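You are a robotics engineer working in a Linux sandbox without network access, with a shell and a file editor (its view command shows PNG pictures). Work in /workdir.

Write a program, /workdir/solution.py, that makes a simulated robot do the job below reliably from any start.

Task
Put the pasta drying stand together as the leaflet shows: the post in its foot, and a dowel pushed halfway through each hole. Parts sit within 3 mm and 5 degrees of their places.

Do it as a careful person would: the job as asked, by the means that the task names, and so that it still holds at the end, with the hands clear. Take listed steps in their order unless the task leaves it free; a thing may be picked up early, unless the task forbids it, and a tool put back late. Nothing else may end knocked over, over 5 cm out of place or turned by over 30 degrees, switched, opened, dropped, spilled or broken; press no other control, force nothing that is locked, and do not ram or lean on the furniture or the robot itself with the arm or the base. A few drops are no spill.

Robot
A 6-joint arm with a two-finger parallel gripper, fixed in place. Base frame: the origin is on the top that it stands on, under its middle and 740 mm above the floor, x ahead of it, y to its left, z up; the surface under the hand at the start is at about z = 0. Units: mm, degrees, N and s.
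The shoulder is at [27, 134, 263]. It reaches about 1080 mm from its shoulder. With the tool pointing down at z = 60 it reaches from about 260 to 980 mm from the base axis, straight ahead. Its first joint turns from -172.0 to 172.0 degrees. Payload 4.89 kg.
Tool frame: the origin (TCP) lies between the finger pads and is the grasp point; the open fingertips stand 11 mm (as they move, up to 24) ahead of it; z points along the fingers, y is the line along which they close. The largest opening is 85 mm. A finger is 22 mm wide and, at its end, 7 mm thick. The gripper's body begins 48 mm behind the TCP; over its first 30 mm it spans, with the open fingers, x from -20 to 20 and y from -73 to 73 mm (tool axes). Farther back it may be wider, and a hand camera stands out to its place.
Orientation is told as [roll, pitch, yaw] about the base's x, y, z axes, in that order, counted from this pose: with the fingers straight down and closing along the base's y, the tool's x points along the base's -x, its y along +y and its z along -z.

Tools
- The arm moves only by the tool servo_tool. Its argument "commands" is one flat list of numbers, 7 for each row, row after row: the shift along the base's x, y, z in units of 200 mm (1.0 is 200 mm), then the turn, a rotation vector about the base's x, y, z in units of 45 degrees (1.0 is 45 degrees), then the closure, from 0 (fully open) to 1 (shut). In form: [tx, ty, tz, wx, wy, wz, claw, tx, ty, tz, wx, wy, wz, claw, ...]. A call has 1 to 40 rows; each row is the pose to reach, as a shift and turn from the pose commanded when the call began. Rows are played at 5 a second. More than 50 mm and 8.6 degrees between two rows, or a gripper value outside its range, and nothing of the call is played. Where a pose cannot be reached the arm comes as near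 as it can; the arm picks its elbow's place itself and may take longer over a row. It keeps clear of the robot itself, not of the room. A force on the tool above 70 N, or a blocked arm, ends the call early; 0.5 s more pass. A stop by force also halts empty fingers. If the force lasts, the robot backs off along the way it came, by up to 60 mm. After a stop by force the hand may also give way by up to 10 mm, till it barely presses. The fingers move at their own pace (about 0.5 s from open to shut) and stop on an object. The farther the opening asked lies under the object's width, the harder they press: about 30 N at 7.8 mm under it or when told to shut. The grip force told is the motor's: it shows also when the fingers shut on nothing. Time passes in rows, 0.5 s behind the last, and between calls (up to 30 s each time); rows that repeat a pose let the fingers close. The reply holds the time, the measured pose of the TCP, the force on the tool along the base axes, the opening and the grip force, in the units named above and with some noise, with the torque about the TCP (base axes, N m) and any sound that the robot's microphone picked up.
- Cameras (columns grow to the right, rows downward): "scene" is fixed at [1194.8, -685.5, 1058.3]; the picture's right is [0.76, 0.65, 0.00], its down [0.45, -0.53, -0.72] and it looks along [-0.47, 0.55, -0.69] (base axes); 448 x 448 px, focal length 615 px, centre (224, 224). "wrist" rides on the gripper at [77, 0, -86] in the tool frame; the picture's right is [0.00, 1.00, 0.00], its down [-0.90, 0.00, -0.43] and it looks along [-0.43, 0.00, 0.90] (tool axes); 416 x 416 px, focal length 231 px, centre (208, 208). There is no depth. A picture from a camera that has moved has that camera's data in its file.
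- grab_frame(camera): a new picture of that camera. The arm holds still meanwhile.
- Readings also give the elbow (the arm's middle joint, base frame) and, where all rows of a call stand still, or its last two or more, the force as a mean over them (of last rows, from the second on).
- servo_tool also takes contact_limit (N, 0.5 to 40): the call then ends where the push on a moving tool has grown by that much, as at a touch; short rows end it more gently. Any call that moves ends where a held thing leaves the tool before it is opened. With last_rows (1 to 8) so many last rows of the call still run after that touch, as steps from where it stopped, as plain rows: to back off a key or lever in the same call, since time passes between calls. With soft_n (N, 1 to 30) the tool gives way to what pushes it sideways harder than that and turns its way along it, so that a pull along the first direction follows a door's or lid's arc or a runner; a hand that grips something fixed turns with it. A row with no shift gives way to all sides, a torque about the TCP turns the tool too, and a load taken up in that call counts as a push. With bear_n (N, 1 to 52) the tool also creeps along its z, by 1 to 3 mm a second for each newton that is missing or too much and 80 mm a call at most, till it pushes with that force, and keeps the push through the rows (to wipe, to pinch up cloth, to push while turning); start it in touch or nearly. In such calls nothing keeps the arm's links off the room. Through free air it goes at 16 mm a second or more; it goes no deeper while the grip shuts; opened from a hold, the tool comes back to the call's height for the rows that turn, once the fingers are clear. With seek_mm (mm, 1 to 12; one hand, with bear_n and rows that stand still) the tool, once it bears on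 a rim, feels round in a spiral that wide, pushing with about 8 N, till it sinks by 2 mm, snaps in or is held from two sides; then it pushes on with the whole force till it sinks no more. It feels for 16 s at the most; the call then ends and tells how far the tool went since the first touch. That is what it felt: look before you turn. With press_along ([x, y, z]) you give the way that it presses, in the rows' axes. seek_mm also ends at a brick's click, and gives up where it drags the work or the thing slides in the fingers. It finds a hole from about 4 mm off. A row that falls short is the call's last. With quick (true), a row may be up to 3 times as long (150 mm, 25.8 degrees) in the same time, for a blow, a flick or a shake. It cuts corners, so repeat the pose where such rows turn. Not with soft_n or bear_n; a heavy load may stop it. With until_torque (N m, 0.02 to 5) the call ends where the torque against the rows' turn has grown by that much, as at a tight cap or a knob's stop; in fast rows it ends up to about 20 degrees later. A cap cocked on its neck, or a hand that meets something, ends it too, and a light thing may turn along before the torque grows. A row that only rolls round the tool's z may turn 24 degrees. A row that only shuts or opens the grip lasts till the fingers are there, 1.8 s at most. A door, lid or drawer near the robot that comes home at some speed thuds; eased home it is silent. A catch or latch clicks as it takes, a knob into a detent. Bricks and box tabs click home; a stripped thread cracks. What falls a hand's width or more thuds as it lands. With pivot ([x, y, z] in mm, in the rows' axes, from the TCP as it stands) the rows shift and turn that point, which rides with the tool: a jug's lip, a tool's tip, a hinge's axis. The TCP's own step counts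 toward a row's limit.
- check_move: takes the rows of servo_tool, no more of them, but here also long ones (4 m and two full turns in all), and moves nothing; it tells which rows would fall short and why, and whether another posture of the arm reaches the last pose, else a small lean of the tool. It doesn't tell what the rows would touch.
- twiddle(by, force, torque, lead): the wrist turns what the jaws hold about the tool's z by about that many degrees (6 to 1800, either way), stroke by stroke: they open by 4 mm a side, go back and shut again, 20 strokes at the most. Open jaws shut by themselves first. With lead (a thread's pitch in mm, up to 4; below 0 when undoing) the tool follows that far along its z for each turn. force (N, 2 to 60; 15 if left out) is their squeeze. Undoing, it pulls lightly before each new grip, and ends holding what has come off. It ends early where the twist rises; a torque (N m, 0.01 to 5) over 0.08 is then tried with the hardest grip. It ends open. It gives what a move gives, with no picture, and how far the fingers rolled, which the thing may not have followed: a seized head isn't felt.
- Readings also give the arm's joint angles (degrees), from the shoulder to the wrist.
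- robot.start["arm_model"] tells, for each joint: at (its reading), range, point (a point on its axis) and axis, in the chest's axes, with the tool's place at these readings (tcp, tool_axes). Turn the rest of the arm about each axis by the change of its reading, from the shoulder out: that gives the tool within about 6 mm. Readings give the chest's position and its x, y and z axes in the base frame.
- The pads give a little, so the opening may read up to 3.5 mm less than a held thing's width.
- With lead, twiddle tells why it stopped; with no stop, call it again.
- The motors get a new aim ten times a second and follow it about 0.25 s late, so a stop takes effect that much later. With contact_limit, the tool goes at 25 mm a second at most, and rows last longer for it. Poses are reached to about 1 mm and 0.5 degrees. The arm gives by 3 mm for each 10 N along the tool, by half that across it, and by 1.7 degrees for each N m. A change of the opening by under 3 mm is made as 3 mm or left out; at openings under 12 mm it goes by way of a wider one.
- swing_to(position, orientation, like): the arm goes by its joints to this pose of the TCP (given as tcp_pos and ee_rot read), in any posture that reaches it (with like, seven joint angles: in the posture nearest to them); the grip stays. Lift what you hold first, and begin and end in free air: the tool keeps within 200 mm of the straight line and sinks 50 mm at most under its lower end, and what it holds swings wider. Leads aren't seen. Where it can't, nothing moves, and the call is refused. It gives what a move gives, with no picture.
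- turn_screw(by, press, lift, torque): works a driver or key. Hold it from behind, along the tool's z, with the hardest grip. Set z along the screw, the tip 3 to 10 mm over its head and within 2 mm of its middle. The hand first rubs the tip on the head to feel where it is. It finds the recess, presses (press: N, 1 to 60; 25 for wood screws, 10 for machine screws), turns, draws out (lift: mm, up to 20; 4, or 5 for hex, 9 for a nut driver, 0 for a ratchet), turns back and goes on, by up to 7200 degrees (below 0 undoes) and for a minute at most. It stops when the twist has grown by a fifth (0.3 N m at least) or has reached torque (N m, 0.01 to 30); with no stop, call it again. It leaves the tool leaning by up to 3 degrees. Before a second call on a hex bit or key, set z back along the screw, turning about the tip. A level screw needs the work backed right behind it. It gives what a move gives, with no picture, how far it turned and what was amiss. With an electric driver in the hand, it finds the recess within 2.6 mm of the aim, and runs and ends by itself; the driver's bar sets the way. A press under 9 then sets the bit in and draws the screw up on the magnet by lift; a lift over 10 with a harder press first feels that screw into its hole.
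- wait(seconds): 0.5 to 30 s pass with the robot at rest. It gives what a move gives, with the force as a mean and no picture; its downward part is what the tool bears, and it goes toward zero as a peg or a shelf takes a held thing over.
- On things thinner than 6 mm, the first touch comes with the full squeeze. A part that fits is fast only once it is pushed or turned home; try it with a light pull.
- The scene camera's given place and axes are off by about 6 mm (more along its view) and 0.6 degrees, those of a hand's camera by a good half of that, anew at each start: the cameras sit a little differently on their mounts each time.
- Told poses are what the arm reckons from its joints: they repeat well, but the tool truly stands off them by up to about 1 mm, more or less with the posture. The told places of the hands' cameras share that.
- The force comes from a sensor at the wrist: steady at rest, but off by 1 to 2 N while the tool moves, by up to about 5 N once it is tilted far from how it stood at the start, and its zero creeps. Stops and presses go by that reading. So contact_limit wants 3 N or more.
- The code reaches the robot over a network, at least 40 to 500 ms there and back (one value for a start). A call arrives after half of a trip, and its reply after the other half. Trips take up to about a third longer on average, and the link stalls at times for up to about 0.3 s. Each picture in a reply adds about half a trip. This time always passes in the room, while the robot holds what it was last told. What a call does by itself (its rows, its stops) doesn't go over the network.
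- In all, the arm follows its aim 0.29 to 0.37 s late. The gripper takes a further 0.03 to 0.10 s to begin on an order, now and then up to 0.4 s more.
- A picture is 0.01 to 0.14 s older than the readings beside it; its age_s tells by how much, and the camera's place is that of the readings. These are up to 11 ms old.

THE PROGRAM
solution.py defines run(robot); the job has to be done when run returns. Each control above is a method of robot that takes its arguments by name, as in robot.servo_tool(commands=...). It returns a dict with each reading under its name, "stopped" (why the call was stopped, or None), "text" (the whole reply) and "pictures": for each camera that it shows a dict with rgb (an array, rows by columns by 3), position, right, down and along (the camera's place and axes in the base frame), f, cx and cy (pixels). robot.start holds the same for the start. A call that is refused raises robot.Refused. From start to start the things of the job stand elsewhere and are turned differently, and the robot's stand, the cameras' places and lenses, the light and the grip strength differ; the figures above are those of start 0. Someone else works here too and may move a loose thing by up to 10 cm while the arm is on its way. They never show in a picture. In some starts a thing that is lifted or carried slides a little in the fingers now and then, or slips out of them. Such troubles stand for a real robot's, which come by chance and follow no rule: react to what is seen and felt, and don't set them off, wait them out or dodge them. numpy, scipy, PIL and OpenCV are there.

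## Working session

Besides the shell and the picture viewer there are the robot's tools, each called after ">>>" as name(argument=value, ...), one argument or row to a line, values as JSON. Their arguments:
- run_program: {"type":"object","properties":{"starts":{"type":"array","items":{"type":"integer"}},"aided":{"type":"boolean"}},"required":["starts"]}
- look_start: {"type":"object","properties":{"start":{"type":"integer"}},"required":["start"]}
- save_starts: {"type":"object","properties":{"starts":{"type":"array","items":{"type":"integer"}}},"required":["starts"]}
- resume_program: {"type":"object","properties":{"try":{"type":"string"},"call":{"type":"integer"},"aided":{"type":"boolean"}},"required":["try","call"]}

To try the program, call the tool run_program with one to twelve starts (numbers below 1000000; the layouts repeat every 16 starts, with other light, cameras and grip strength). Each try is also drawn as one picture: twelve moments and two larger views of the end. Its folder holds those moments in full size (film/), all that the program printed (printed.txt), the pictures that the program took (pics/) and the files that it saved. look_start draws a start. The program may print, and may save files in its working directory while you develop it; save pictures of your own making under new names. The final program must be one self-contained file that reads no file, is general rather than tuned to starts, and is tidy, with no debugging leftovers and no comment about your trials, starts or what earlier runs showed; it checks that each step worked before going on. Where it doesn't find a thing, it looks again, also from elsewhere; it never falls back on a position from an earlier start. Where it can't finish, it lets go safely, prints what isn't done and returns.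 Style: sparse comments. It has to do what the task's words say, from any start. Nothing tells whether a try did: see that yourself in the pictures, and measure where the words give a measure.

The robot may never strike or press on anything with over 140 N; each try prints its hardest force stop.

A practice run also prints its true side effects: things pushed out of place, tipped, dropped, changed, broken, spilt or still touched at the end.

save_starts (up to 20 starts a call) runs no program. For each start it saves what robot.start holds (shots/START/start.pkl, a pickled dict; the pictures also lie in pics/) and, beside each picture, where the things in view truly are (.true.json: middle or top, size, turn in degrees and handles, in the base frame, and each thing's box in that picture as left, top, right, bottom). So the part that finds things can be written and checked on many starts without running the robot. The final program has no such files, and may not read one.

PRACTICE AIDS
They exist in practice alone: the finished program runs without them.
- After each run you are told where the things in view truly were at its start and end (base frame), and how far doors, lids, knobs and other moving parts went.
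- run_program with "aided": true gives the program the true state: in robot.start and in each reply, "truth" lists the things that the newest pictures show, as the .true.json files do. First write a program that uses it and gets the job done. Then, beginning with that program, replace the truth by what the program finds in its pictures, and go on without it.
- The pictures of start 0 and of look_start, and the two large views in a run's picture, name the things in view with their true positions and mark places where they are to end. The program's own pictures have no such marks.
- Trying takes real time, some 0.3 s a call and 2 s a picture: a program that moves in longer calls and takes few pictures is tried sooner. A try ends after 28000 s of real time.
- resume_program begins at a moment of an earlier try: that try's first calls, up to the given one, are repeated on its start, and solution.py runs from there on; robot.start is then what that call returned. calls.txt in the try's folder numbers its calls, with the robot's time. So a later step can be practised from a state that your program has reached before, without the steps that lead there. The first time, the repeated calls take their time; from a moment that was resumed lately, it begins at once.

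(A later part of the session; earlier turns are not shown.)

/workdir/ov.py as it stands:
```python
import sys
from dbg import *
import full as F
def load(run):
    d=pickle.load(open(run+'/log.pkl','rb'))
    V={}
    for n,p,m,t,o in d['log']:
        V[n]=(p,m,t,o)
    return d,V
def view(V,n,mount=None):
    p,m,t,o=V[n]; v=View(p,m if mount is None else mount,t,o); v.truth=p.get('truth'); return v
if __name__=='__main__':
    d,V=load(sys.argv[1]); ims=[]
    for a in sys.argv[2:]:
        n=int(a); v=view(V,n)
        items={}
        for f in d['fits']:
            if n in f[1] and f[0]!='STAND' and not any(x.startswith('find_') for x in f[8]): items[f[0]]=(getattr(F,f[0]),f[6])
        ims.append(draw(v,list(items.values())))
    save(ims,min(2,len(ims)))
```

View /workdir/runs/034_start148/film.png

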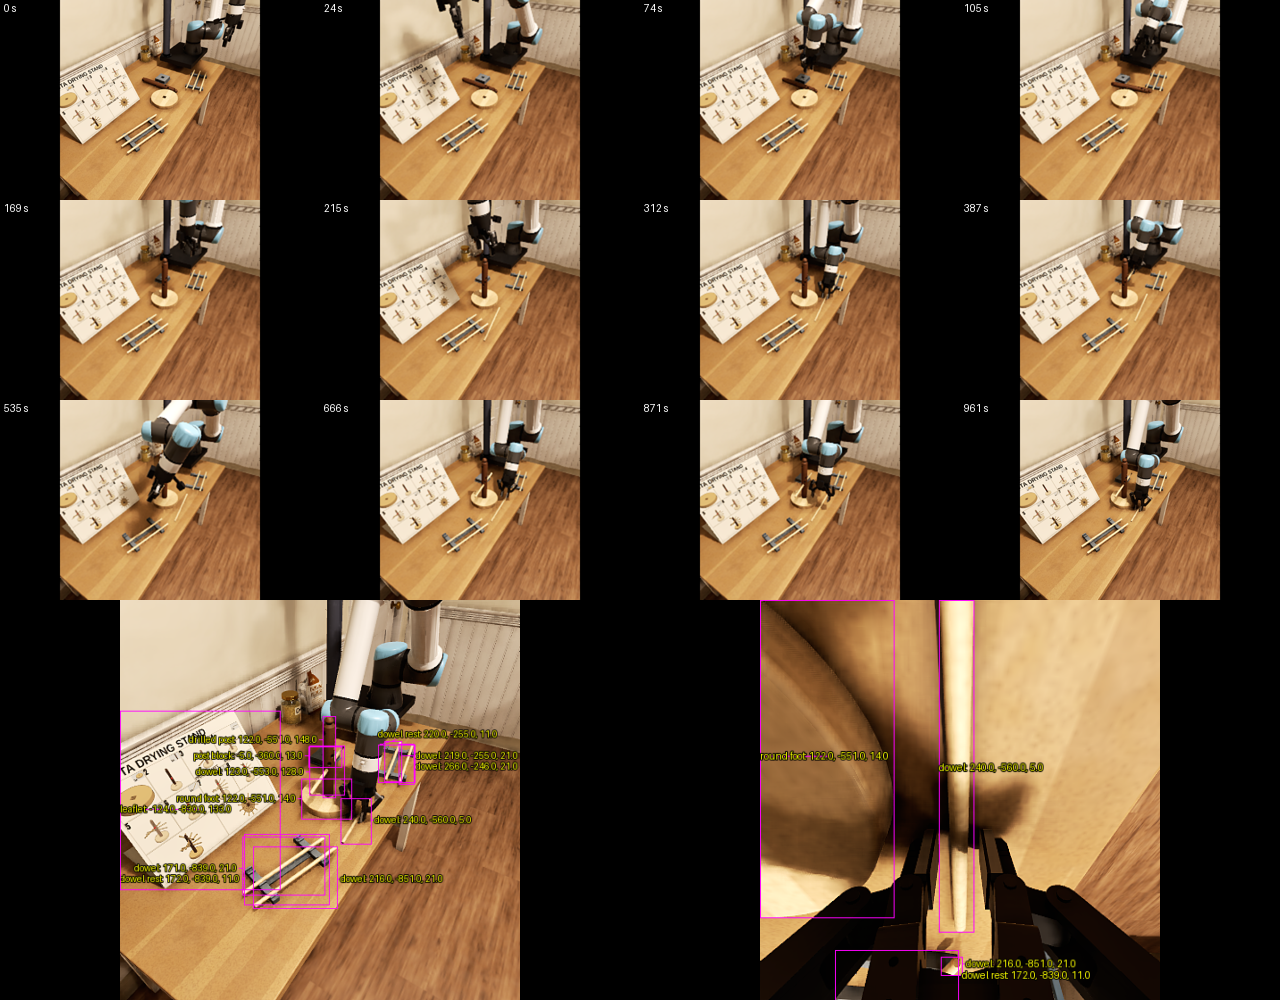

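```bash
cd /workdir && for r in 148 149 150; do echo == $r; grep -B2 "fingers met something" runs/034_start$r/out.txt | grep -A0 "STOP" | sed 's/stopped in row \([0-9]*\).*\[.tcp_pos/row \1 tcp/' | cut -c1-170; done; grep -n "def fingertip" -A8 src/*.py; grep -A5 "> take \[10.0\] #115" runs/034_start148/out.txt | cut -c1-200;  grep -A2 "> take \[10.0\] #132" runs/034_start148/out.txt | cut -c1-200
```

```text
== 148
        #105 STOP row 10 tcp: [239.3, -573.4, 26.5]', 'ft_force: [1.0, 0.2, 0.6]', 'mean force: [0.81, 1.23, 2.6]', 'grip_width: 24.0', 'joint angles: [-86.0, 38.7, 0.0, 
--
        #134 STOP row 10 tcp: [240.9, -529.2, 26.8]', 'ft_force: [0.5, 0.9, 1.8]', 'mean force: [0.52, 2.62, 3.81]', 'grip_width: 23.6', 'joint angles: [-85.9, 38.0, 0.0,
--
        #194 STOP row 10 tcp: [235.3, -495.0, 27.2]', 'ft_force: [1.5, 1.2, 2.2]', 'mean force: [0.83, 2.06, 3.92]', 'grip_width: 24.0', 'joint angles: [-86.7, 39.1, 0.0,
--
        #207 STOP row 10 tcp: [242.0, -530.5, 27.0]', 'ft_force: [1.3, 0.8, 1.9]', 'mean force: [0.97, 2.95, 4.13]', 'grip_width: 23.6', 'joint angles: [-85.8, 38.0, 0.0,
--
        #219 STOP row 10 tcp: [249.0, -586.3, 26.9]', 'ft_force: [0.6, 1.1, 1.6]', 'mean force: [0.71, 1.47, 2.38]', 'grip_width: 24.4', 'joint angles: [-85.0, 40.3, 0.0,
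--
        #255 STOP row 10 tcp: [237.5, -537.2, 27.1]', 'ft_force: [0.4, 0.1, 1.4]', 'mean force: [0.14, 1.63, 3.1]', 'grip_width: 23.6', 'joint angles: [-85.4, 38.4, 0.0, 
--
        #268 STOP row 9 tcp: [235.1, -504.0, 27.0]', 'ft_force: [2.0, 0.6, 1.8]', 'mean force: [1.31, 1.12, 2.69]', 'grip_width: 23.6', 'joint angles: [-85.6, 39.2, 0.0, 
--
        #281 STOP row 10 tcp: [241.0, -580.6, 26.5]', 'ft_force: [1.1, 0.4, 1.3]', 'mean force: [0.7, 2.07, 2.95]', 'grip_width: 24.0', 'joint angles: [-85.4, 39.2, 0.0, 
--
        #294 STOP row 9 tcp: [234.7, -503.3, 27.2]', 'ft_force: [1.3, 1.4, 1.8]', 'mean force: [1.18, 3.8, 4.65]', 'grip_width: 24.0', 'joint angles: [-85.5, 39.4, 0.0, 1
--
        #307 STOP row 9 tcp: [237.5, -538.6, 27.0]', 'ft_force: [1.1, 1.1, 2.0]', 'mean force: [0.99, 1.65, 2.9]', 'grip_width: 24.4', 'joint angles: [-85.5, 38.6, 0.0, 1
--
        #320 STOP row 9 tcp: [237.4, -538.8, 26.9]', 'ft_force: [0.6, 1.2, 1.9]', 'mean force: [0.71, 1.89, 3.03]', 'grip_width: 24.0', 'joint angles: [-85.5, 38.4, 0.0, 
--
        #333 STOP row 10 tcp: [237.9, -539.5, 27.0]', 'ft_force: [0.7, 1.7, 1.7]', 'mean force: [0.95, 3.02, 4.51]', 'grip_width: 24.0', 'joint angles: [-85.4, 38.5, 0.0,
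--
        #346 STOP row 10 tcp: [241.5, -581.5, 26.5]', 'ft_force: [1.5, 0.4, 1.5]', 'mean force: [1.0, 1.92, 3.15]', 'grip_width: 24.4', 'joint angles: [-85.4, 39.3, 0.0, 
--
        #359 STOP row 9 tcp: [241.3, -581.4, 26.2]', 'ft_force: [0.5, 1.4, 2.3]', 'mean force: [0.42, 2.21, 3.64]', 'grip_width: 24.4', 'joint angles: [-85.5, 39.3, 0.0, 
--
        #371 STOP row 9 tcp: [234.8, -504.2, 27.1]', 'ft_force: [0.9, 1.3, 2.2]', 'mean force: [0.99, 2.47, 3.75]', 'grip_width: 24.0', 'joint angles: [-85.5, 39.2, 0.0, 
--
        #384 STOP row 10 tcp: [241.1, -582.0, 26.3]', 'ft_force: [1.2, 1.5, 1.5]', 'mean force: [0.54, 2.33, 3.0]', 'grip_width: 24.0', 'joint angles: [-85.4, 39.3, 0.0, 
== 149
        #666 STOP row 9 tcp: [251.3, -413.9, 24.4]', 'ft_force: [-0.3, 0.1, 0.1]', 'mean force: [-0.52, 0.25, 0.87]', 'grip_width: 24.4', 'joint angles: [-81.7, 28.8, 0.0
--
        #678 STOP row 10 tcp: [265.8, -427.5, 24.5]', 'ft_force: [0.0, 0.5, -0.3]', 'mean force: [-0.27, 0.31, 0.48]', 'grip_width: 23.6', 'joint angles: [-80.2, 30.0, 0.
== 150
        #479 STOP row 10 tcp: [-14.4, -628.5, 25.6]', 'ft_force: [-0.7, 0.1, 1.4]', 'mean force: [-0.56, 0.57, 3.16]', 'grip_width: 24.3', 'joint angles: [-108.0, 44.8, 0
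--
        #492 STOP row 9 tcp: [-14.4, -628.3, 26.0]', 'ft_force: [-0.1, 0.4, 0.7]', 'mean force: [0.11, 0.9, 2.17]', 'grip_width: 23.9', 'joint angles: [-108.0, 44.6, 0.0,
--
        #505 STOP row 9 tcp: [-17.9, -668.3, 26.2]', 'ft_force: [0.5, 0.3, 1.5]', 'mean force: [0.19, 1.38, 2.06]', 'grip_width: 24.3', 'joint angles: [-109.3, 43.8, 0.0,
src/p3_view.py:19:def fingertip(opening):
src/p3_view.py-20-    """How far the fingertips stand ahead of the TCP."""
src/p3_view.py-21-    return np.sqrt(57.1 ** 2 - (opening / 2 - 4.9) ** 2) - 34
src/p3_view.py-22-
src/p3_view.py-23-
src/p3_view.py-24-def gripper_shapes(opening):
src/p3_view.py-25-    """Convex pieces of the gripper, in the tool frame."""
src/p3_view.py-26-    half, joint = opening / 2, fingertip(opening) - 45
src/p3_view.py-27-    pad = box_corners((-11, 11), (half + 0.3, half + 8), (joint + 6, joint + 45))
      > take [10.0] #115 260s
        #116 [ 243.1 -593.3   57.3] F [0.9 0.2 1.1] w 24.0 T [-0.01, 0.11, -0.04]
        #117 [ 245.9 -607.6   26.9] F [1.  1.4 3.6] w 24.0 T [0.07, 0.1, -0.04]
        #118 [ 246.  -607.5   27.3] F [0.9 1.  4.3] w 10.0 T [0.0, 0.09, -0.02]
        #119 [ 246.3 -607.9  100.7] F [1.1 0.7 0.7] w 10.0 T [-0.07, 0.15, -0.07]
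      > lay_down [24.0] #119 266s
      > take [10.0] #132 293s
        #133 [ 239.  -518.6   58.6] F [1.4 0.4 0.9] w 23.6 T [-0.04, 0.18, -0.05]
        #134 STOP stopped in row 10: the force on the tool changed by as much as was asked; the commanded pose now lies on the row's line, as far along as the tool got ['tcp_pos: [240.9, -529.2, 26.8]
```

```bash
cd /workdir && cut -c1-220 runs/034_start149/out.txt | sed -n '/seat_post/,/> fill_hole/p' | grep -v "note_spill\|> release\|> let_go" | sed 's/stopped in row \([0-9]*\).*\[.tcp_pos/row \1 tcp/' | head -150
```

```text
> seat_post [] #31 56s
  > take_post [] #31 56s
    > locate_post [] #31 56s
      find_post [34] [ 241.8 -288.8   17. ]ERR [-0.2  0.2  0. ] yaw
    > plan_post [] #34 62s
      = [  1.1 -14.4   6.7] z [-0.1  0.9 -0.4] [-0.2 -0.4 -0.9] aside False
    fit POST [37] share 0.87 moved [-0.2 -0.1  0.1] [-2.7  0.   0. ] ERR [-0.1 -0.   0.1] yaw -3.0/87.0 true 177.0 tilt 90.0 true 90
    fit POST [34, 37] share 0.82 moved [ 0.  -0.5  0. ] [ 0.1 -0.   1. ] ERR [ 0.  -0.   0.6] yaw -3.0/87.0 true 177.0 tilt 89.9 true 90
    > take [34.0] #37 68s
      #38 [ 253.7 -267.9   61.8] F [ 0.  -1.1  1.1] w 46.0 T [0.15, -0.03, -0.07]
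      #39 [ 246.1 -282.6   31.8] F [-0.2 -0.9  1. ] w 46.0 T [0.13, -0.05, -0.05]
      #40 [ 246.2 -282.5   31.8] F [-0.  -0.5  1.8] w 33.6 T [-0.02, -0.07, 0.0]
      #41 [ 254.3 -268.   102.4] F [-0.3 -0.7 -0.8] w 33.6 T [0.13, -0.08, -0.03]
  TEST DROP post [ 232.5 -320.3  107.2]
  #42 STOP test drop ['tcp_pos: [236.4, -313.8, 121.1]', 'ft_force: [-0.5, -0.7, 0.9]', 'mean force: [-0.48, -0.77, 0.73]', 'grip_width: 0.0', 'joint angles: [-67.3, 11.4, 0.0, 152.3, 181.5, 112.4, -160.8]']
  !! the arm was stopped on its way (test drop)
> seat_post [] #44 81s
  > take_post [] #44 81s
    > locate_post [] #44 81s
      find_post [47] [ 226.6 -339.2   17. ]ERR [ -2.4 -23.2   0. ] 
      > look_across [] #47 85s
      fit POST [47, 50] share 0.55 moved [ -3.5   1.9 -17.5] [-0.  -0.7 -0.1] ERR [ -2.6 -22.8  -1.5] yaw 175.6/86.8 true 177.0 tilt 89.3 true 90
      fit POST [47, 50] share 0.54 moved [-5.3  1.1 -9.9] [-0.  -4.1 -0.5] ERR [ -2.6 -22.8  -1.5] yaw 175.6/86.8 true 177.0 tilt 89.3 true 90
      fit POST [47, 50] share 0.35 moved [-2.9  2.3 -8. ] [ 0.  -2.1  0.1] ERR [ -1.9 -25.7  18.1] yaw 166.0/86.5 true 177.0 tilt 83.5 true 90
      fit POST [47, 50] share 0.55 moved [ 2.2  1.1 -9.6] [-0.   2.5  0.3] ERR [ -2.6 -22.8  -1.5] yaw 175.5/86.8 true 177.0 tilt 89.2 true 90
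      fit POST [47, 50] share 0.54 moved [ 0.3  0.2 -1.5] [-0.  -0.7 -0.1] ERR [ -2.6 -22.9  -1.5] yaw 175.7/86.8 true 177.0 tilt 89.3 true 90
      fit POST [47, 50] share 0.39 moved [ 5.4  2.1 -8.6] [ 0.  -2.7  0.3] ERR [ -2.5 -23.5   9.1] yaw 160.2/86.3 true 177.0 tilt 79.9 true 90
      fit POST [47, 50] share 0.40 moved [ 0.3  2.1 -5.2] [-0.  -7.  -0.6] ERR [ -1.  -14.2  22.1] yaw 172.8/86.8 true 177.0 tilt 87.6 true 90
      fit POST [47, 50] share 0.39 moved [  0.4   2.3 -21.3] [-0.  -8.5 -0.9] ERR [ -1.9 -11.5  -1.4] yaw 176.0/86.8 true 177.0 tilt 89.5 true 90
      fit POST [47, 50] share 0.34 moved [  1.9   2.9 -12.7] [ 0.  -3.7 -0.2] ERR [ -0.8 -14.4  23.8] yaw 170.6/86.7 true 177.0 tilt 86.3 true 90
    > plan_post [] #50 91s
      = [-17.3   3.1  63.7] z [ 1.  -0.2 -0.2] [-0.4 -0.2 -0.9] aside False
    fit POST [54] share 0.57 moved [-0.3 -0.1  0. ] [-1.2 -0.  -0.1] ERR [ -2.5 -23.1  -1.5] yaw 175.5/86.8 true 177.0 tilt 89.3 true 90
    fit POST [47, 54] share 0.58 moved [0.1 0.  0. ] [-0.   0.1  0.3] ERR [ -2.5 -23.1  -1.5] yaw 175.6/86.8 true 177.0 tilt 89.3 true 90
    > take [34.0] #54 101s
      #55 [ 248.6 -269.1   64.8] F [ 0.1 -1.5  0.8] w 46.0 T [0.17, -0.03, -0.03]
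      #56 [ 236.2 -276.2   32.9] F [ 0.1 -1.5  0.6] w 46.0 T [0.15, -0.04, -0.03]
      #57 [ 236.1 -276.2   33. ] F [ 0.1 -1.3  0.8] w 33.6 T [0.19, -0.03, -0.04]
      #58 [ 248.8 -269.5  104.9] F [ 0.1 -1.1 -1.2] w 33.6 T [0.26, -0.01, -0.09]
  > look_at_held_post [] #60 117s
    fit HELD_POST [60] share 0.61 moved [-0.4  0.5  0.2] [-0.3 -0.3 -0.2] ERR [-20.4 -10.7   4.1] yaw 174.8/30.7 true 138.0 tilt 102.7 true 104
  fit DISC [60] share 1.00 moved [-0.3  0.2 -0. ] [-0.  0.  0.] ERR [-0.7  1.1 -0.1] yaw 9.1/-69.2 true -171.0 tilt 0.1 true 0
  fit FOOT [60] share 0.88 moved [-0. -0. -0.] [ 0.  -0.   0.4] ERR [-0.7  1.1 -0.2] yaw 9.6/-69.9 true -171.0 tilt 0.1 true 0
  > look_at_held_post [] #62 129s
    fit HELD_POST [62] share 0.60 moved [-0.5  0.8 -0.8] [-0.3 -2.6 -1.9] ERR [  0.   -1.4 -23.4] yaw -82.5/85.2 true -53.0 tilt 2.6 true 1
    fit HELD_POST [62] share 0.58 moved [-0.3  0.9 -0.3] [-0.9 -6.1 -2.3] ERR [ -0.   -1.1 -23. ] yaw -82.9/84.7 true -53.0 tilt 2.2 true 1
    fit HELD_POST [62] share 0.61 moved [-0.5  0.8 -0.9] [ 0.3  1.1 -1.7] ERR [  0.   -1.6 -23.4] yaw -82.3/85.2 true -53.0 tilt 2.8 true 1
  > lower_post [] #62 129s
    #63 [ 194.5 -551.9  256.8] F [-1.9  1.4 -1.3] w 33.6 T [0.0, -0.08, 0.11]
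    #64 STOP row 19 tcp: [194.3, -551.3, 215.4]', 'ft_force: [-1.9, 0.5
    = True
  > check_stand [] #66 140s
    fit DISC [69] share 1.00 moved [-0.2  0.1 -0. ] [-0.  0. -0.] ERR [-0.6  1.1 -0.1] yaw 9.1/-69.4 true -171.0 tilt 0.1 true 0
    fit DISC [71] share 0.99 moved [-0.2  0.1 -0. ] [ 0. -0.  0.] ERR [-0.5  1.1 -0.1] yaw 9.1/-69.7 true -171.0 tilt 0.1 true 0
    fit DISC [69, 71] share 0.99 moved [-0.2  0.1 -0. ] [0. 0. 0.] ERR [-0.5  1.1 -0.1] yaw 9.1/-69.4 true -171.0 tilt 0.1 true 0
    fit SEATED_POST [69, 71] share 0.10 moved [-0.   0.   0.1] [-0.8 -0.1  1.4] ERR [ 76.2 166.9 117.6] yaw -79.5/98.3 true 9.0 tilt 0.8 true 83
    !! the post is not seated in the foot
  !! the post is not seated in the foot
> seat_post [] #71 148s
  > take_post [] #71 148s
    > locate_post [] #71 148s
      find_post [74] [ 112.4 -735.6   17. ]ERR [ -6.6  -2.6 -13. ] 
      > look_across [] #74 152s
      fit POST [74, 76] share 0.83 moved [ 4.3 -1.7 -2.1] [-0.  -6.3  3.8] ERR [0.5 0.4 0.4] yaw -170.2/-79.5 true 9.0 tilt 83.7 true 83
      fit POST [74, 76] share 0.83 moved [-1.1  2.7  5.4] [-0.  -9.5  5.7] ERR [0.5 0.4 0.3] yaw -170.2/-79.5 true 9.0 tilt 83.7 true 83
      fit POST [74, 76] share 0.83 moved [  9.3  -7.6 -12.2] [-0.  -1.9  1.2] ERR [0.5 0.4 0.4] yaw -170.2/-79.5 true 9.0 tilt 83.7 true 83
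      fit POST [74, 76] share 0.83 moved [3.3 2.9 5.6] [-0.  -3.   1.8] ERR [0.5 0.4 0.4] yaw -170.2/-79.5 true 9.0 tilt 83.7 true 83
      fit POST [74, 76] share 0.83 moved [-2.2  7.4 13.4] [-0.  -6.3  3.8] ERR [0.5 0.4 0.4] yaw -170.2/-79.5 true 9.0 tilt 83.7 true 83
      fit POST [74, 76] share 0.83 moved [ 8.3 -3.3 -4.9] [-0.   1.4 -0.7] ERR [0.5 0.4 0.4] yaw -170.2/-79.4 true 9.0 tilt 83.7 true 83
      fit POST [74, 76] share 0.83 moved [  7.3  -7.2 -11.5] [ -0.  -10.5   6.2] ERR [0.5 0.4 0.3] yaw -170.3/-79.5 true 9.0 tilt 83.7 true 83
      fit POST [74, 76] share 0.83 moved [ 1.8 -3.  -4.4] [ -0.  -13.5   8. ] ERR [0.5 0.4 0.3] yaw -170.3/-79.5 true 9.0 tilt 83.7 true 83
      fit POST [74, 76] share 0.83 moved [ 12.4 -13.  -21.3] [-0.  -6.3  3.8] ERR [0.5 0.4 0.4] yaw -170.2/-79.5 true 9.0 tilt 83.7 true 83
    > plan_post [] #76 156s
      = [  2.3  -6.1 -50.4] z [-0.3  0.8 -0.6] [ 0.1  0.5 -0.9] aside False
    fit POST [79] share 0.89 moved [ 0.  -0.2  0.1] [-6.9  0.  -0.7] ERR [0.4 0.4 0.5] yaw -170.9/-79.4 true 9.0 tilt 83.7 true 83
    fit POST [74, 79] share 0.88 moved [ 0.1 -0.3  0. ] [-0.2 -0.1  0.3] ERR [0.3 0.4 0.8] yaw -170.8/-79.3 true 9.0 tilt 83.9 true 83
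    > take [34.0] #79 165s
      #80 [ 104.3 -701.3   61.7] F [ 0.5  1.3 -1.6] w 46.4 T [-0.04, 0.04, 0.04]
      #81 [ 108.5 -682.6   31.6] F [ 0.7  1.3 -1.6] w 46.4 T [-0.02, 0.04, 0.03]
      #82 [ 108.5 -682.5   31.6] F [ 0.7  1.6 -0.9] w 33.6 T [-0.2, 0.02, 0.07]
      #83 STOP row 8 tcp: [104.7, -701.4, 101.5]', 'ft_force: [0.5, 1.4, -1.4]', 'grip_width: 0.0', 'joint angles: [-98.0, 57.8, 
      !! it did not come up
    !! it did not come up
  !! it did not come up
> seat_post [] #85 174s
  > take_post [] #85 174s
    > locate_post [] #85 174s
      find_post [88] none
      > look_round [] #88 178s
      find_post [91, 93, 95, 97] [ 122.7 -762.7   17.1]ERR [  1.7 -25.7 -13.9] 
      find_post [101] [ 123.4 -761.    17.1]ERR [  2.4 -24.  -13.9] 
      > look_across [] #101 207s
      fit POST [101, 103] share 0.52 moved [-3.9  0.3 -2. ] [ 0.  -4.1  0.7] ERR [  3.1 -19.9   0.1] yaw 8.8/-80.6 true 5.0 tilt 85.9 true 83
      fit POST [101, 103] share 0.47 moved [-4.8  0.2  1.8] [-0.  -3.3  0.3] ERR [  3.1 -23.4  -3.9] yaw 8.7/-81.3 true 5.0 tilt 90.1 true 83
      fit POST [101, 103] share 0.46 moved [  0.9  -0.2 -10.9] [-0.  -1.1  0.5] ERR [  3.4 -20.6   1.1] yaw 8.7/-80.6 true 5.0 tilt 84.5 true 83
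      fit POST [101, 103] share 0.53 moved [-0.2  0.8  4.7] [ 0.  -0.2  0.4] ERR [  3.1 -19.9  -1.3] yaw 8.8/-80.7 true 5.0 tilt 86.5 true 83
      fit POST [101, 103] share 0.45 moved [-0.6  0.8 10.1] [-0.  0. -0.] ERR [  3.1 -23.3  -3.9] yaw 8.6/-81.4 true 5.0 tilt 90.0 true 83
      fit POST [101, 103] share 0.47 moved [-1.7  0.3 -2.4] [-0.   0.3  0.3] ERR [  2.4 -14.    1.7] yaw 8.4/-80.6 true 5.0 tilt 82.7 true 83
      fit POST [101, 103] share 0.45 moved [ -5.4  -1.  -16.4] [-0.  -4.3  0.3] ERR [  3.2 -23.5  -3.9] yaw 8.6/-81.4 true 5.0 tilt 90.2 true 83
      fit POST [101, 103] share 0.45 moved [-8.6 -0.4 -9.2] [-0.  -7.6  0.5] ERR [  3.2 -23.6  -4. ] yaw 8.6/-81.4 true 5.0 tilt 90.2 true 83
      fit POST [101, 103] share 0.40 moved [ -5.1   0.1 -10.5] [-0.   1.2 -0.3] ERR [  4.6 -21.7  11.5] yaw 8.5/-81.7 true 5.0 tilt 91.2 true 83
    > plan_post [] #103 212s
      = [ -0.8   5.6 -84.3] z [ 0.1 -0.7 -0.7] [-0.1  0.7 -0.7] aside False
    fit POST [106] share 0.53 moved [-0.2  1.1  0. ] [ 0.8 -0.   0.6] ERR [  4.2 -19.5  -1.3] yaw 9.4/-80.1 true 5.0 tilt 86.5 true 83
    fit POST [101, 106] share 0.54 moved [-0.7  1.9  1.2] [ 0.1 -0.3  0.5] ERR [  3.9 -20.7   0.7] yaw 9.1/-80.5 true 5.0 tilt 86.6 true 83
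    > take [34.0] #106 219s
      #107 [ 114.8 -697.4   58.6] F [ 0.9  1.  -2.5] w 46.0 T [0.14, 0.09, 0.14]
      #108 [ 111.1 -674.    32.3] F [ 0.9  0.7 -1.8] w 46.0 T [0.16, 0.12, 0.15]
      #109 [ 111.  -673.9   32.3] F [ 0.9  0.9 -1.2] w 33.2 T [0.17, 0.1, 0.13]
      #110 [ 114.8 -697.    98.5] F [ 0.9  1.  -3. ] w 33.2 T [0.23, 0.11, 0.08]
  > look_at_held_post [] #112 234s
    fit HELD_POST [112] share 0.51 moved [ 0.2 -0.5  0.2] [-0.   0.3 -3.6] ERR [ 10.4 -17.8   5.4] yaw 26.7/-59.8 true 15.0 tilt 69.8 true 66
    fit HELD_POST [112] share 0.45 moved [0.2 0.  2.5] [-0.4  1.2 -4.7] ERR [ 12.8 -20.2   1.3] yaw 27.6/-59.1 true 15.0 tilt 73.6 true 66
    fit HELD_POST [112] share 0.41 moved [ 0.  -0.2 -1.5] [ 0.2 -1.   1.3] ERR [  7.1 -15.6  10.5] yaw 26.8/-61.3 true 15.0 tilt 65.9 true 66
    fit HELD_POST [112] share 0.41 moved [ 0.3 -0.   4.2] [-0.3  3.3 -9.8] ERR [ 15.1 -22.2  -4.6] yaw 28.3/-58.1 true 15.0 tilt 78.1 true 66
    fit HELD_POST [112] share 0.35 moved [-0.   0.3 -3. ] [ 0.4 -1.7 -2.2] ERR [  4.5 -12.7  15.9] yaw 24.5/-61.7 true 15.0 tilt 61.9 true 66
  fit DISC [112] share 0.98 moved [ 0.4 -0.8 -0. ] [-0.  0.  0.] ERR [-0.   0.3 -0.1] yaw 9.1/-68.9 true -171.0 tilt 0.1 true 0
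  fit FOOT [112] share 0.90 moved [-0.1  0.  -0. ] [-0.  -0.  -0.2] ERR [-0.1  0.3 -0.2] yaw 8.9/-69.9 true -171.0 tilt 0.1 true 0
  > look_at_held_post [] #114 246s
    fit HELD_POST [114] share 0.50 moved [ 0.  -0.3 -0. ] [-0.2 -0.5  4.8] ERR [-2.2 -0.5 21. ] yaw -76.1/120.0 true -104.0 tilt 0.3 true 3
    fit HELD_POST [114] share 0.40 moved [0.2 0.2 1.6] [-0.2  2.8 -8.8] ERR [-7.4 -5.  21.9] yaw -89.6/-135.3 true -104.0 tilt 5.3 true 3
    fit HELD_POST [114] share 0.54 moved [-0.   0.1 -1.7] [0.3 0.  3.5] ERR [ 3.1  1.3 19.6] yaw -77.4/21.6 true -104.0 tilt 3.4 true 3
    fit HELD_POST [114] share 0.43 moved [ 0.1  0.7 -1. ] [-0.1  2.6 -7.3] ERR [-12.6  -6.   18.1] yaw -88.0/-150.0 true -104.0 tilt 8.9 true 3
    fit HELD_POST [114] share 0.31 moved [ 0.   0.1 -1.9] [ 0.2 -1.3 -0.3] ERR [ 8.4  5.1 19.2] yaw -81.1/27.6 true -104.0 tilt 7.7 true 3
  > lower_post [] #114 246s
    #115 [ 200.8 -565.8  110. ] F [ 0.3 -2.1 -1.3] w 33.2 T [0.28, -0.05, -0.19]
    #116 STOP row 4 tcp: [200.8, -566.0, 107.8]', 'ft_force: [-0.4, -2.
    > wriggle [] #116 249s
      #117 [ 200.8 -566.4  107.8] F [-0.4 -1.6  4.5] w 33.2 T [0.29, 0.09, -0.18]
      #118 [ 200.5 -566.4  107.7] F [-1.4 -1.   6.1] w 33.2 T [0.25, 0.09, -0.21]
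      #119 [ 201.2 -566.3  107.8] F [ 0.9 -2.6  5.5] w 33.2 T [0.2, -0.02, -0.14]
      #120 [ 200.8 -565.9  107.7] F [-1.2 -1.8  5.9] w 33.2 T [0.2, 0.12, -0.22]
      #121 [ 201.3 -567.6  107.9] F [ 0.3 -3.6  6.8] w 33.2 T [0.1, 0.07, -0.12]
      #122 [ 200.7 -566.1  107.5] F [-2.4 -2.1  5.7] w 33.2 T [0.16, 0.14, -0.21]
      #123 [ 201.7 -567.6  107.9] F [ 0.5 -2.8  7.6] w 33.2 T [0.09, -0.01, -0.16]
      #124 [ 201.  -566.1  107.8] F [ 1.  -2.2  5.4] w 33.2 T [0.2, -0.01, -0.16]
    #125 [ 196.3 -569.   107.6] F [ 0.6 -1.6  7. ] w 33.2 T [0.01, -0.17, -0.14]
    > wriggle [] #125 287s
      #126 [ 195.8 -568.7  107.6] F [ 2.7 -4.   5.6] w 33.2 T [0.06, -0.25, -0.08]
      #127 [ 196.2 -568.8  107.6] F [ 1.1 -3.7  5.5] w 33.2 T [0.21, -0.17, -0.18]
      #128 [ 196.2 -568.7  107.6] F [ 2.6 -2.3  7.5] w 33.2 T [0.25, -0.16, -0.15]
      #129 [ 195.8 -568.   107.4] F [ 3.4 -2.8  5.4] w 33.2 T [0.14, -0.21, -0.15]
      #130 [ 196.  -568.2  107.5] F [ 2.4 -4.7  4.8] w 33.2 T [0.02, -0.14, -0.11]
      #131 [ 195.5 -567.6  107.3] F [ 1.1 -3.   6. ] w 33.2 T [0.22, -0.06, -0.18]
      #132 [ 196.1 -568.5  107.5] F [ 2.8 -5.1  4.3] w 33.2 T [0.14, -0.1, -0.23]
      #133 [ 196.3 -568.   107.4] F [ 3.  -3.4  5.7] w 33.2 T [0.12, -0.23, -0.16]
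    = False
  > look_at_held_post [] #136 309s
    fit HELD_POST [136] share 0.49 moved [ 0.1 -0.3 -0.8] [-0.   1.1  3.6] ERR [11.5  1.7 19.5] yaw -77.2/-68.7 true -107.0 tilt 1.1 true 6
    fit HELD_POST [136] share 0.54 moved [-0.4 -1.1  1. ] [ 0.2 -0.7  8.1] ERR [ 4.7  1.8 20.8] yaw -72.7/-165.5 true -107.0 tilt 3.9 true 6
```

```bash
cd /workdir && cat src/p5_fit.py && python ov.py runs/034_start149 47 50 101 103
```

```text
def lathe(*profile):
    """Points of a turned shape round the z axis, from (height, radius) pairs."""
    return np.vstack([heading(np.arange(0, 360, 7.5)) * radius + height * Z for height, radius in profile])


def hole_pose(k):
    """A hole's frame in the post's: origin on the post's axis, x along the hole."""
    return level_pose(HOLES[k][0] * Z, HOLES[k][1])


class Model:
    """A part as convex solids, whose joint outline is seen, and rims (points, facing) of holes and faces on it."""

    def __init__(self, contrast, solids, rims=(), facing=0.55, ends_count=True):
        self.contrast, self.solids, self.rims, self.facing, self.ends_count = contrast, solids, rims, facing, ends_count

    def outline(self, view, T):
        """Points of the part's edges in its own frame, and their normals in the picture, away from the wood."""
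        eye = place(inverse(T), view.eye)
        rims = [rim for rim, facing in self.rims if unit(eye - rim.mean(0)) @ facing > self.facing]
        hulls, points, normals = [], [], []
        for i, shape in enumerate(self.solids + rims):
            solid = i < len(self.solids)
            uv = np.clip(view.pixels(place(T, shape)), -5000, 5000)
            order = cv2.convexHull(uv.astype(np.float32), returnPoints=False)[:, 0]
            hulls.append(uv[order].astype(np.float32))
            ring = np.append(order, order[0])
            sides = np.diff(uv[ring], axis=0)
            lengths = np.append(0, np.cumsum(np.linalg.norm(sides, axis=1) + 1e-6))
            at = np.linspace(0, lengths[-1], int(np.clip(lengths[-1] / (3 if solid else 2), 12, 400)), endpoint=False)
            normal = unit(sides[np.searchsorted(lengths, at, "right") - 1][:, ::-1] * (1, -1) + 1e-9)
            points.append(np.column_stack([np.interp(at, lengths, column) for column in shape[ring].T]))
            normals.append(normal if solid else -normal)
        for i, j in itertools.permutations(range(len(self.solids)), 2):
            bare = [cv2.pointPolygonTest(hulls[j], tuple(uv), True) < 0 for uv in view.pixels(place(T, points[i]))]
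            points[i], normals[i] = points[i][bare], normals[i][bare]
        return np.vstack(points), np.vstack(normals)

    def edges(self, view, T, reach):
        """Outline points in plain sight, the edge found near each, its normal and whether it is a clear one."""
        points, normals = self.outline(view, T)
        uv = view.pixels(place(T, points))
        steps = np.arange(-reach - 1.5, reach + 1.51, 0.5)
        across = uv[:, None] + normals[:, None] * steps[:, None]
        along = normals[:, None, ::-1] * (0.7, -0.7)
        profile, seen = view.sample(view.rgb, np.stack([across - along, across, across + along]))
        keep = seen.all((0, 2))
        profile = profile.mean(0)[keep]
        strength, steps = self.contrast(view, profile[:, :-4], profile[:, 4:]), steps[2:-2]
        best = np.argmax((strength * np.exp(-0.25 * (steps / reach) ** 2))[:, 1:-1], 1) + 1
        before, peak, after = (strength[np.arange(len(best)), best + i] for i in (-1, 0, 1))
        offset = steps[best] + 0.25 * np.clip((before - after) / np.minimum(before - 2 * peak + after, -1e-6), -2, 2)
        return points[keep], uv[keep] + normals[keep] * offset[:, None], normals[keep], peak > 1


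def paler(view, inside, outside):
    weights = np.float32([0.1, 0.35, 0.55])
    return (inside - outside) @ weights / (4 + 0.03 * np.mean(inside @ weights if inside.size else 0))


def unlike(view, inside, outside):
    return np.linalg.norm(inside - outside, axis=-1) / 14


def off_a_dowel(view, inside, outside):
    return np.maximum(paler(view, inside, outside), 0.6 * unlike(view, inside, outside))


def off_the_post(view, inside, outside):
    """A change of colour with the post's dark red on its inner side."""
    own, other = (ramp(redness(np.log(rgb + 10) - view.table), 0.08, 0.19) for rgb in (inside, outside))
    return unlike(view, inside, outside) * (0.15 + 0.85 * own) * (1.2 - 0.5 * other)


def square(half, height):
    return box_corners((-half, half), (-half, half), (height,))


def bore_rims():
    rim = lathe((14.6, 5.4))
    return [(place(T, rim), T[:3, 2]) for k in range(len(HOLES)) for side in (90, -90)
            for T in [hole_pose(k) @ pose(rotation=turn(side * Y))]]


POST_TRUNK = lathe((SHOULDER, POST_R), (117.5, POST_R), (122, 7))
POST_KNOB = lathe((122, 7.3), (KNOB, 12.6), (POST_HALF, 7))
POST_TENON = np.vstack([square(TENON, SHOULDER), square(TENON, 2 - POST_HALF), square(TENON - 2, -POST_HALF)])
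BARE_POST = Model(off_the_post, [POST_TRUNK, POST_KNOB, POST_TENON])
POST = Model(off_the_post, BARE_POST.solids, bore_rims())
HELD_POST = Model(off_the_post, POST.solids, POST.rims, 0.4, ends_count=False)
SEATED_POST = Model(off_the_post, [POST_TRUNK, POST_KNOB], POST.rims)
DISC = Model(paler, [lathe((FOOT_TOP - 1.5, FOOT_R))])
FOOT = Model(paler, DISC.solids, [(square(SOCKET + 0.5, FOOT_TOP - 1), Z)])
DOWEL_SHAPE = lathe((-DOWEL_HALF, 3.5), (1.5 - DOWEL_HALF, DOWEL_R), (DOWEL_HALF - 1.5, DOWEL_R), (DOWEL_HALF, 3.5))
DOWEL = Model(off_a_dowel, [DOWEL_SHAPE])
DOWEL_SIDES = Model(off_a_dowel, [DOWEL_SHAPE], ends_count=False)
HELD_DOWEL = Model(unlike, [DOWEL_SHAPE], [(lathe((-DOWEL_HALF, 3.5)), -Z)], 0.2)


def misfits(view, T, found, camera=None):
    points, uv, normals, _ = found
    return np.sum((view.pixels(place(T, points), camera) - uv) * normals, 1)


def soften(errors, reach):
    """Errors in pixels, with the large ones shrunk."""
    scale = 0.25 * reach
    return np.sign(errors) * np.sqrt(np.log1p((errors / scale) ** 2)) * scale


def at_ends(view, T, found):
    """For each point of an outline: 1 or -1 if it lies across the part's z axis, at that end, or else 0."""
    points, _, normals, _ = found
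    along = unit(view.pixels(place(T, points + Z)) - view.pixels(place(T, points)) + 1e-9)
    return (np.abs(np.sum(along * normals, 1)) > 0.7) * np.sign(points[:, 2])


def fit(model, views, T, frame, spread, reaches=(5, 3, 2)):
    """Moves pose T onto the edges in the views. spread: how far it may be off along and about the axes of frame.
    Returns the pose and the share of the visible outline that lies on an edge, less if the part's ends do not."""
    spread, local = np.append(spread, 0.2), inverse(frame) @ T
    x = np.zeros(7)

    def moved(x):
        return frame @ nudge(x[:6] * spread[:6]) @ local

    for reach in reaches:
        found = [model.edges(view, moved(x), reach) for view in views]

        def errors(x):
            return np.concatenate([misfits(view, moved(x), f) + x[6] * spread[6] for view, f in zip(views, found)])

        good = np.concatenate([f[3] for f in found])
        if good.sum() < 10:
            return T, 0.0
        ends = np.concatenate([at_ends(view, moved(x), f) for view, f in zip(views, found)]) * model.ends_count
        _, group, counts = np.unique(ends, return_inverse=True, return_counts=True)
        weight = np.clip(0.1 * len(ends) / counts, 1, 12)[group][good]

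        def softened(x):
            return np.append(soften(errors(x)[good], reach) * np.sqrt(weight), 0.7 * x)

        x = least_squares(softened, x, diff_step=1e-3, max_nfev=12).x
    hit, ends = good & (np.abs(errors(x)) < 1), ends != 0
    return moved(x), float(min(hit.mean(), 0.2 + hit[ends].sum() / max(ends.sum(), 1) if model.ends_count else 1))


def fit_any(model, views, guesses, frame, spread, reaches, enough=0.8):
    """The best fit from these first guesses, or the first that is good enough."""
    best = (None, -1.0)
    for T in guesses:
        best = max(best, fit(model, views, T, frame, spread, reaches), key=lambda pair: pair[1])
        if best[1] > enough:
            break
    return best


def fit_resting(model, views, T, reaches, roll=0.0):
    """Fits a thing that lies or stands on something level."""
    if T[2, 2] > 0.9:
        return fit(model, views, T, T, (10, 10, 0.1, 0.02, 0.02, roll + 0.02), reaches)
    return fit(model, views, T, level_pose(T[:3, 3], azimuth(T[:3, 2])), (15, 10, 0.1, roll + 0.02, 0.02, 3), reaches)


def at_heights(view, T, half, heights):
    """The rod that looks in the view like the one at T, but has its ends at these heights."""
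    a, b = (view.point_at(view.pixels(end), z) for end, z in zip(rod_ends(T, half), heights))
    return swung(T, (a + b) / 2, b - a)


def fit_fallen(model, views, T, half, radius):
    """Fits a rod that may lie aslant on other things. T is how it looks in the first view."""
    guesses = [at_heights(views[0], T, half, radius + np.array(pair)) for pair in itertools.product((16, 0, 36), repeat=2)]
    frame = level_pose(T[:3, 3], azimuth(T[:3, 2]))
    return fit_any(model, views, guesses, frame, (8, 8, 8, 0.02, 4, 3), (8, 5, 3, 2), 0.9)


def find_post(views, middle, half):
    """The loose post's pose, or None."""
    found = []
    for T in spot_post(views, middle, half):
        T, share = fit_resting(BARE_POST, views, T, (10, 5, 3))
        darkness, T = spot_holes(views, T)
        found.append((share + darkness / (8 * len(views)), T))
    T, share = fit_resting(POST, views, max(found, key=lambda pair: pair[0])[1], (4, 3, 2), roll=5)
    return T if share > 0.45 else None


def find_leaflet(views, middle):
    """The leaflet's pose, or None. In a few views any long edge looks like it, so there its ends must show too."""
    model = Model(paler, [np.vstack([LEAFLET_TOP, LEAFLET_TOP * X])], ends_count=len(views) < 4)
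    found = [fit(model, views, T, T, (40, 15, 0.1, 0.1, 0.1, 4), (14, 7, 4, 2)) for T in spot_leaflet(views, middle, 800)]
    T, share = max(found, key=lambda pair: pair[1])
    return T if share > 0.55 else None


def find_ends(views, T, span):
    """How far along its axis a dowel lies off pose T, and the share of its visible ends that show there."""
    shifts = np.arange(-span, span, 0.25)
    scores, visible = [], []
    for view, end in itertools.product(views, (DOWEL_HALF, -DOWEL_HALF)):
        eye, out = place(inverse(T), view.eye), np.sign(end) * Z
        near = unit(eye * (1, 1, 0))
        rim, side = end * Z + 3.3 * near * np.sign(1 - eye[2] / end), np.cross(Z, near)
        spots = rim + np.array([1.8 * out, -1.8 * out, -7 * out, 8 * side - 7 * out, -8 * side - 7 * out])
        points = spots[:, None] + shifts[:, None] * Z + np.multiply.outer([-1.5, 0, 1.5], side)[:, None, None]
        rgb, seen = view.sample(view.rgb, view.pixels(place(T, points)))
        outside, inside, body, left, right = rgb.mean(0)
        strength = np.minimum(off_a_dowel(view, inside, outside) - 0.5 * unlike(view, body, inside),
                              off_a_dowel(view, body, left) + off_a_dowel(view, body, right))
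        visible.append(seen.all((0, 1)))
        scores.append(np.where(visible[-1], np.log1p(np.maximum(strength, 0)), 0.5))
    best = np.argmax(np.sum(np.sqrt(scores), 0) - 0.2 * np.abs(shifts) / span)
    return shifts[best], np.sum(np.array(scores)[:, best] > 0.6) / max(2, np.array(visible)[:, best].sum())


def find_dowels(views, middle, half):
    """Poses of the dowels in the first view. Without a second, each is taken to lie level on a rest or on the table."""
    view, found = views[0], []
    for T in spot_dowels([view], middle, half):
        if len(views) > 1:
            guesses = [(fit_fallen(DOWEL_SIDES, views, T, DOWEL_HALF, DOWEL_R)[0], 0.2)]
        else:
            beside = view.sample(view.log, view.pixels(place(T, box_corners((0,), (-12, 12), np.arange(-120, 121, 3)))))[0]
            over_grey = np.mean(warmth(beside - view.table) < GREY) > 0.1
            guesses = [(fit_resting(DOWEL, views, at_heights(view, T, DOWEL_HALF, (z, z)), (6, 3))[0], bonus)
                       for z, bonus in ((REST_Z, 0.2), (DOWEL_R, -1.0 * over_grey))]
        fits = []
        for (guess, bonus), span in itertools.product(guesses, (8, 80)):
            shift, ends = find_ends(views, guess, span)
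            dowel, share = fit_resting(DOWEL, views, guess @ pose(shift * Z), (2, 2))
            fits.append((share + ends + bonus, share, dowel))
        score, share, T = max(fits, key=lambda entry: entry[0])
        if score > 1.3 and share > 0.62 and not any(same_dowel(T, other) for other in found):
            found.append(T)
    return found


def fit_mount(views, mount, middle):
    """The hand camera's true place on the tool and the foot's pose, from several views of the foot."""
    spread = np.array([6, 6, 6, 1, 1, 1, 20, 20, 0.5, 0.1, 0.1, 10, 0.3])
    x, foot = np.zeros(13), pose(middle)

    def poses(x):
        return mount @ nudge(x[:6] * spread[:6]), foot @ nudge(x[6:12] * spread[6:12])

    for reach in (12, 8, 5, 3, 2, 2):
        model = FOOT if reach < 5 else DISC
        for view in views:
            view.set_mount(poses(x)[0])
        if reach == 3:
            foot = spot_socket(views, poses(x)[1][:3, 3] * (1, 1, 0))
            x[6:12] = 0
        found = [model.edges(view, poses(x)[1], reach) for view in views]
        good = np.concatenate([f[3] for f in found])

        def errors(x):
            camera, T = poses(x)
            return np.concatenate([misfits(v, T, f, v.tool @ camera) for v, f in zip(views, found)]) + x[12] * spread[12]

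        def softened(x):
            return np.append(soften(errors(x)[good], reach), 1.5 * x)

        x = least_squares(softened, x, diff_step=1e-3, max_nfev=15).x
    return (*poses(x), float(np.mean(good & (np.abs(errors(x)) < 1))))
```

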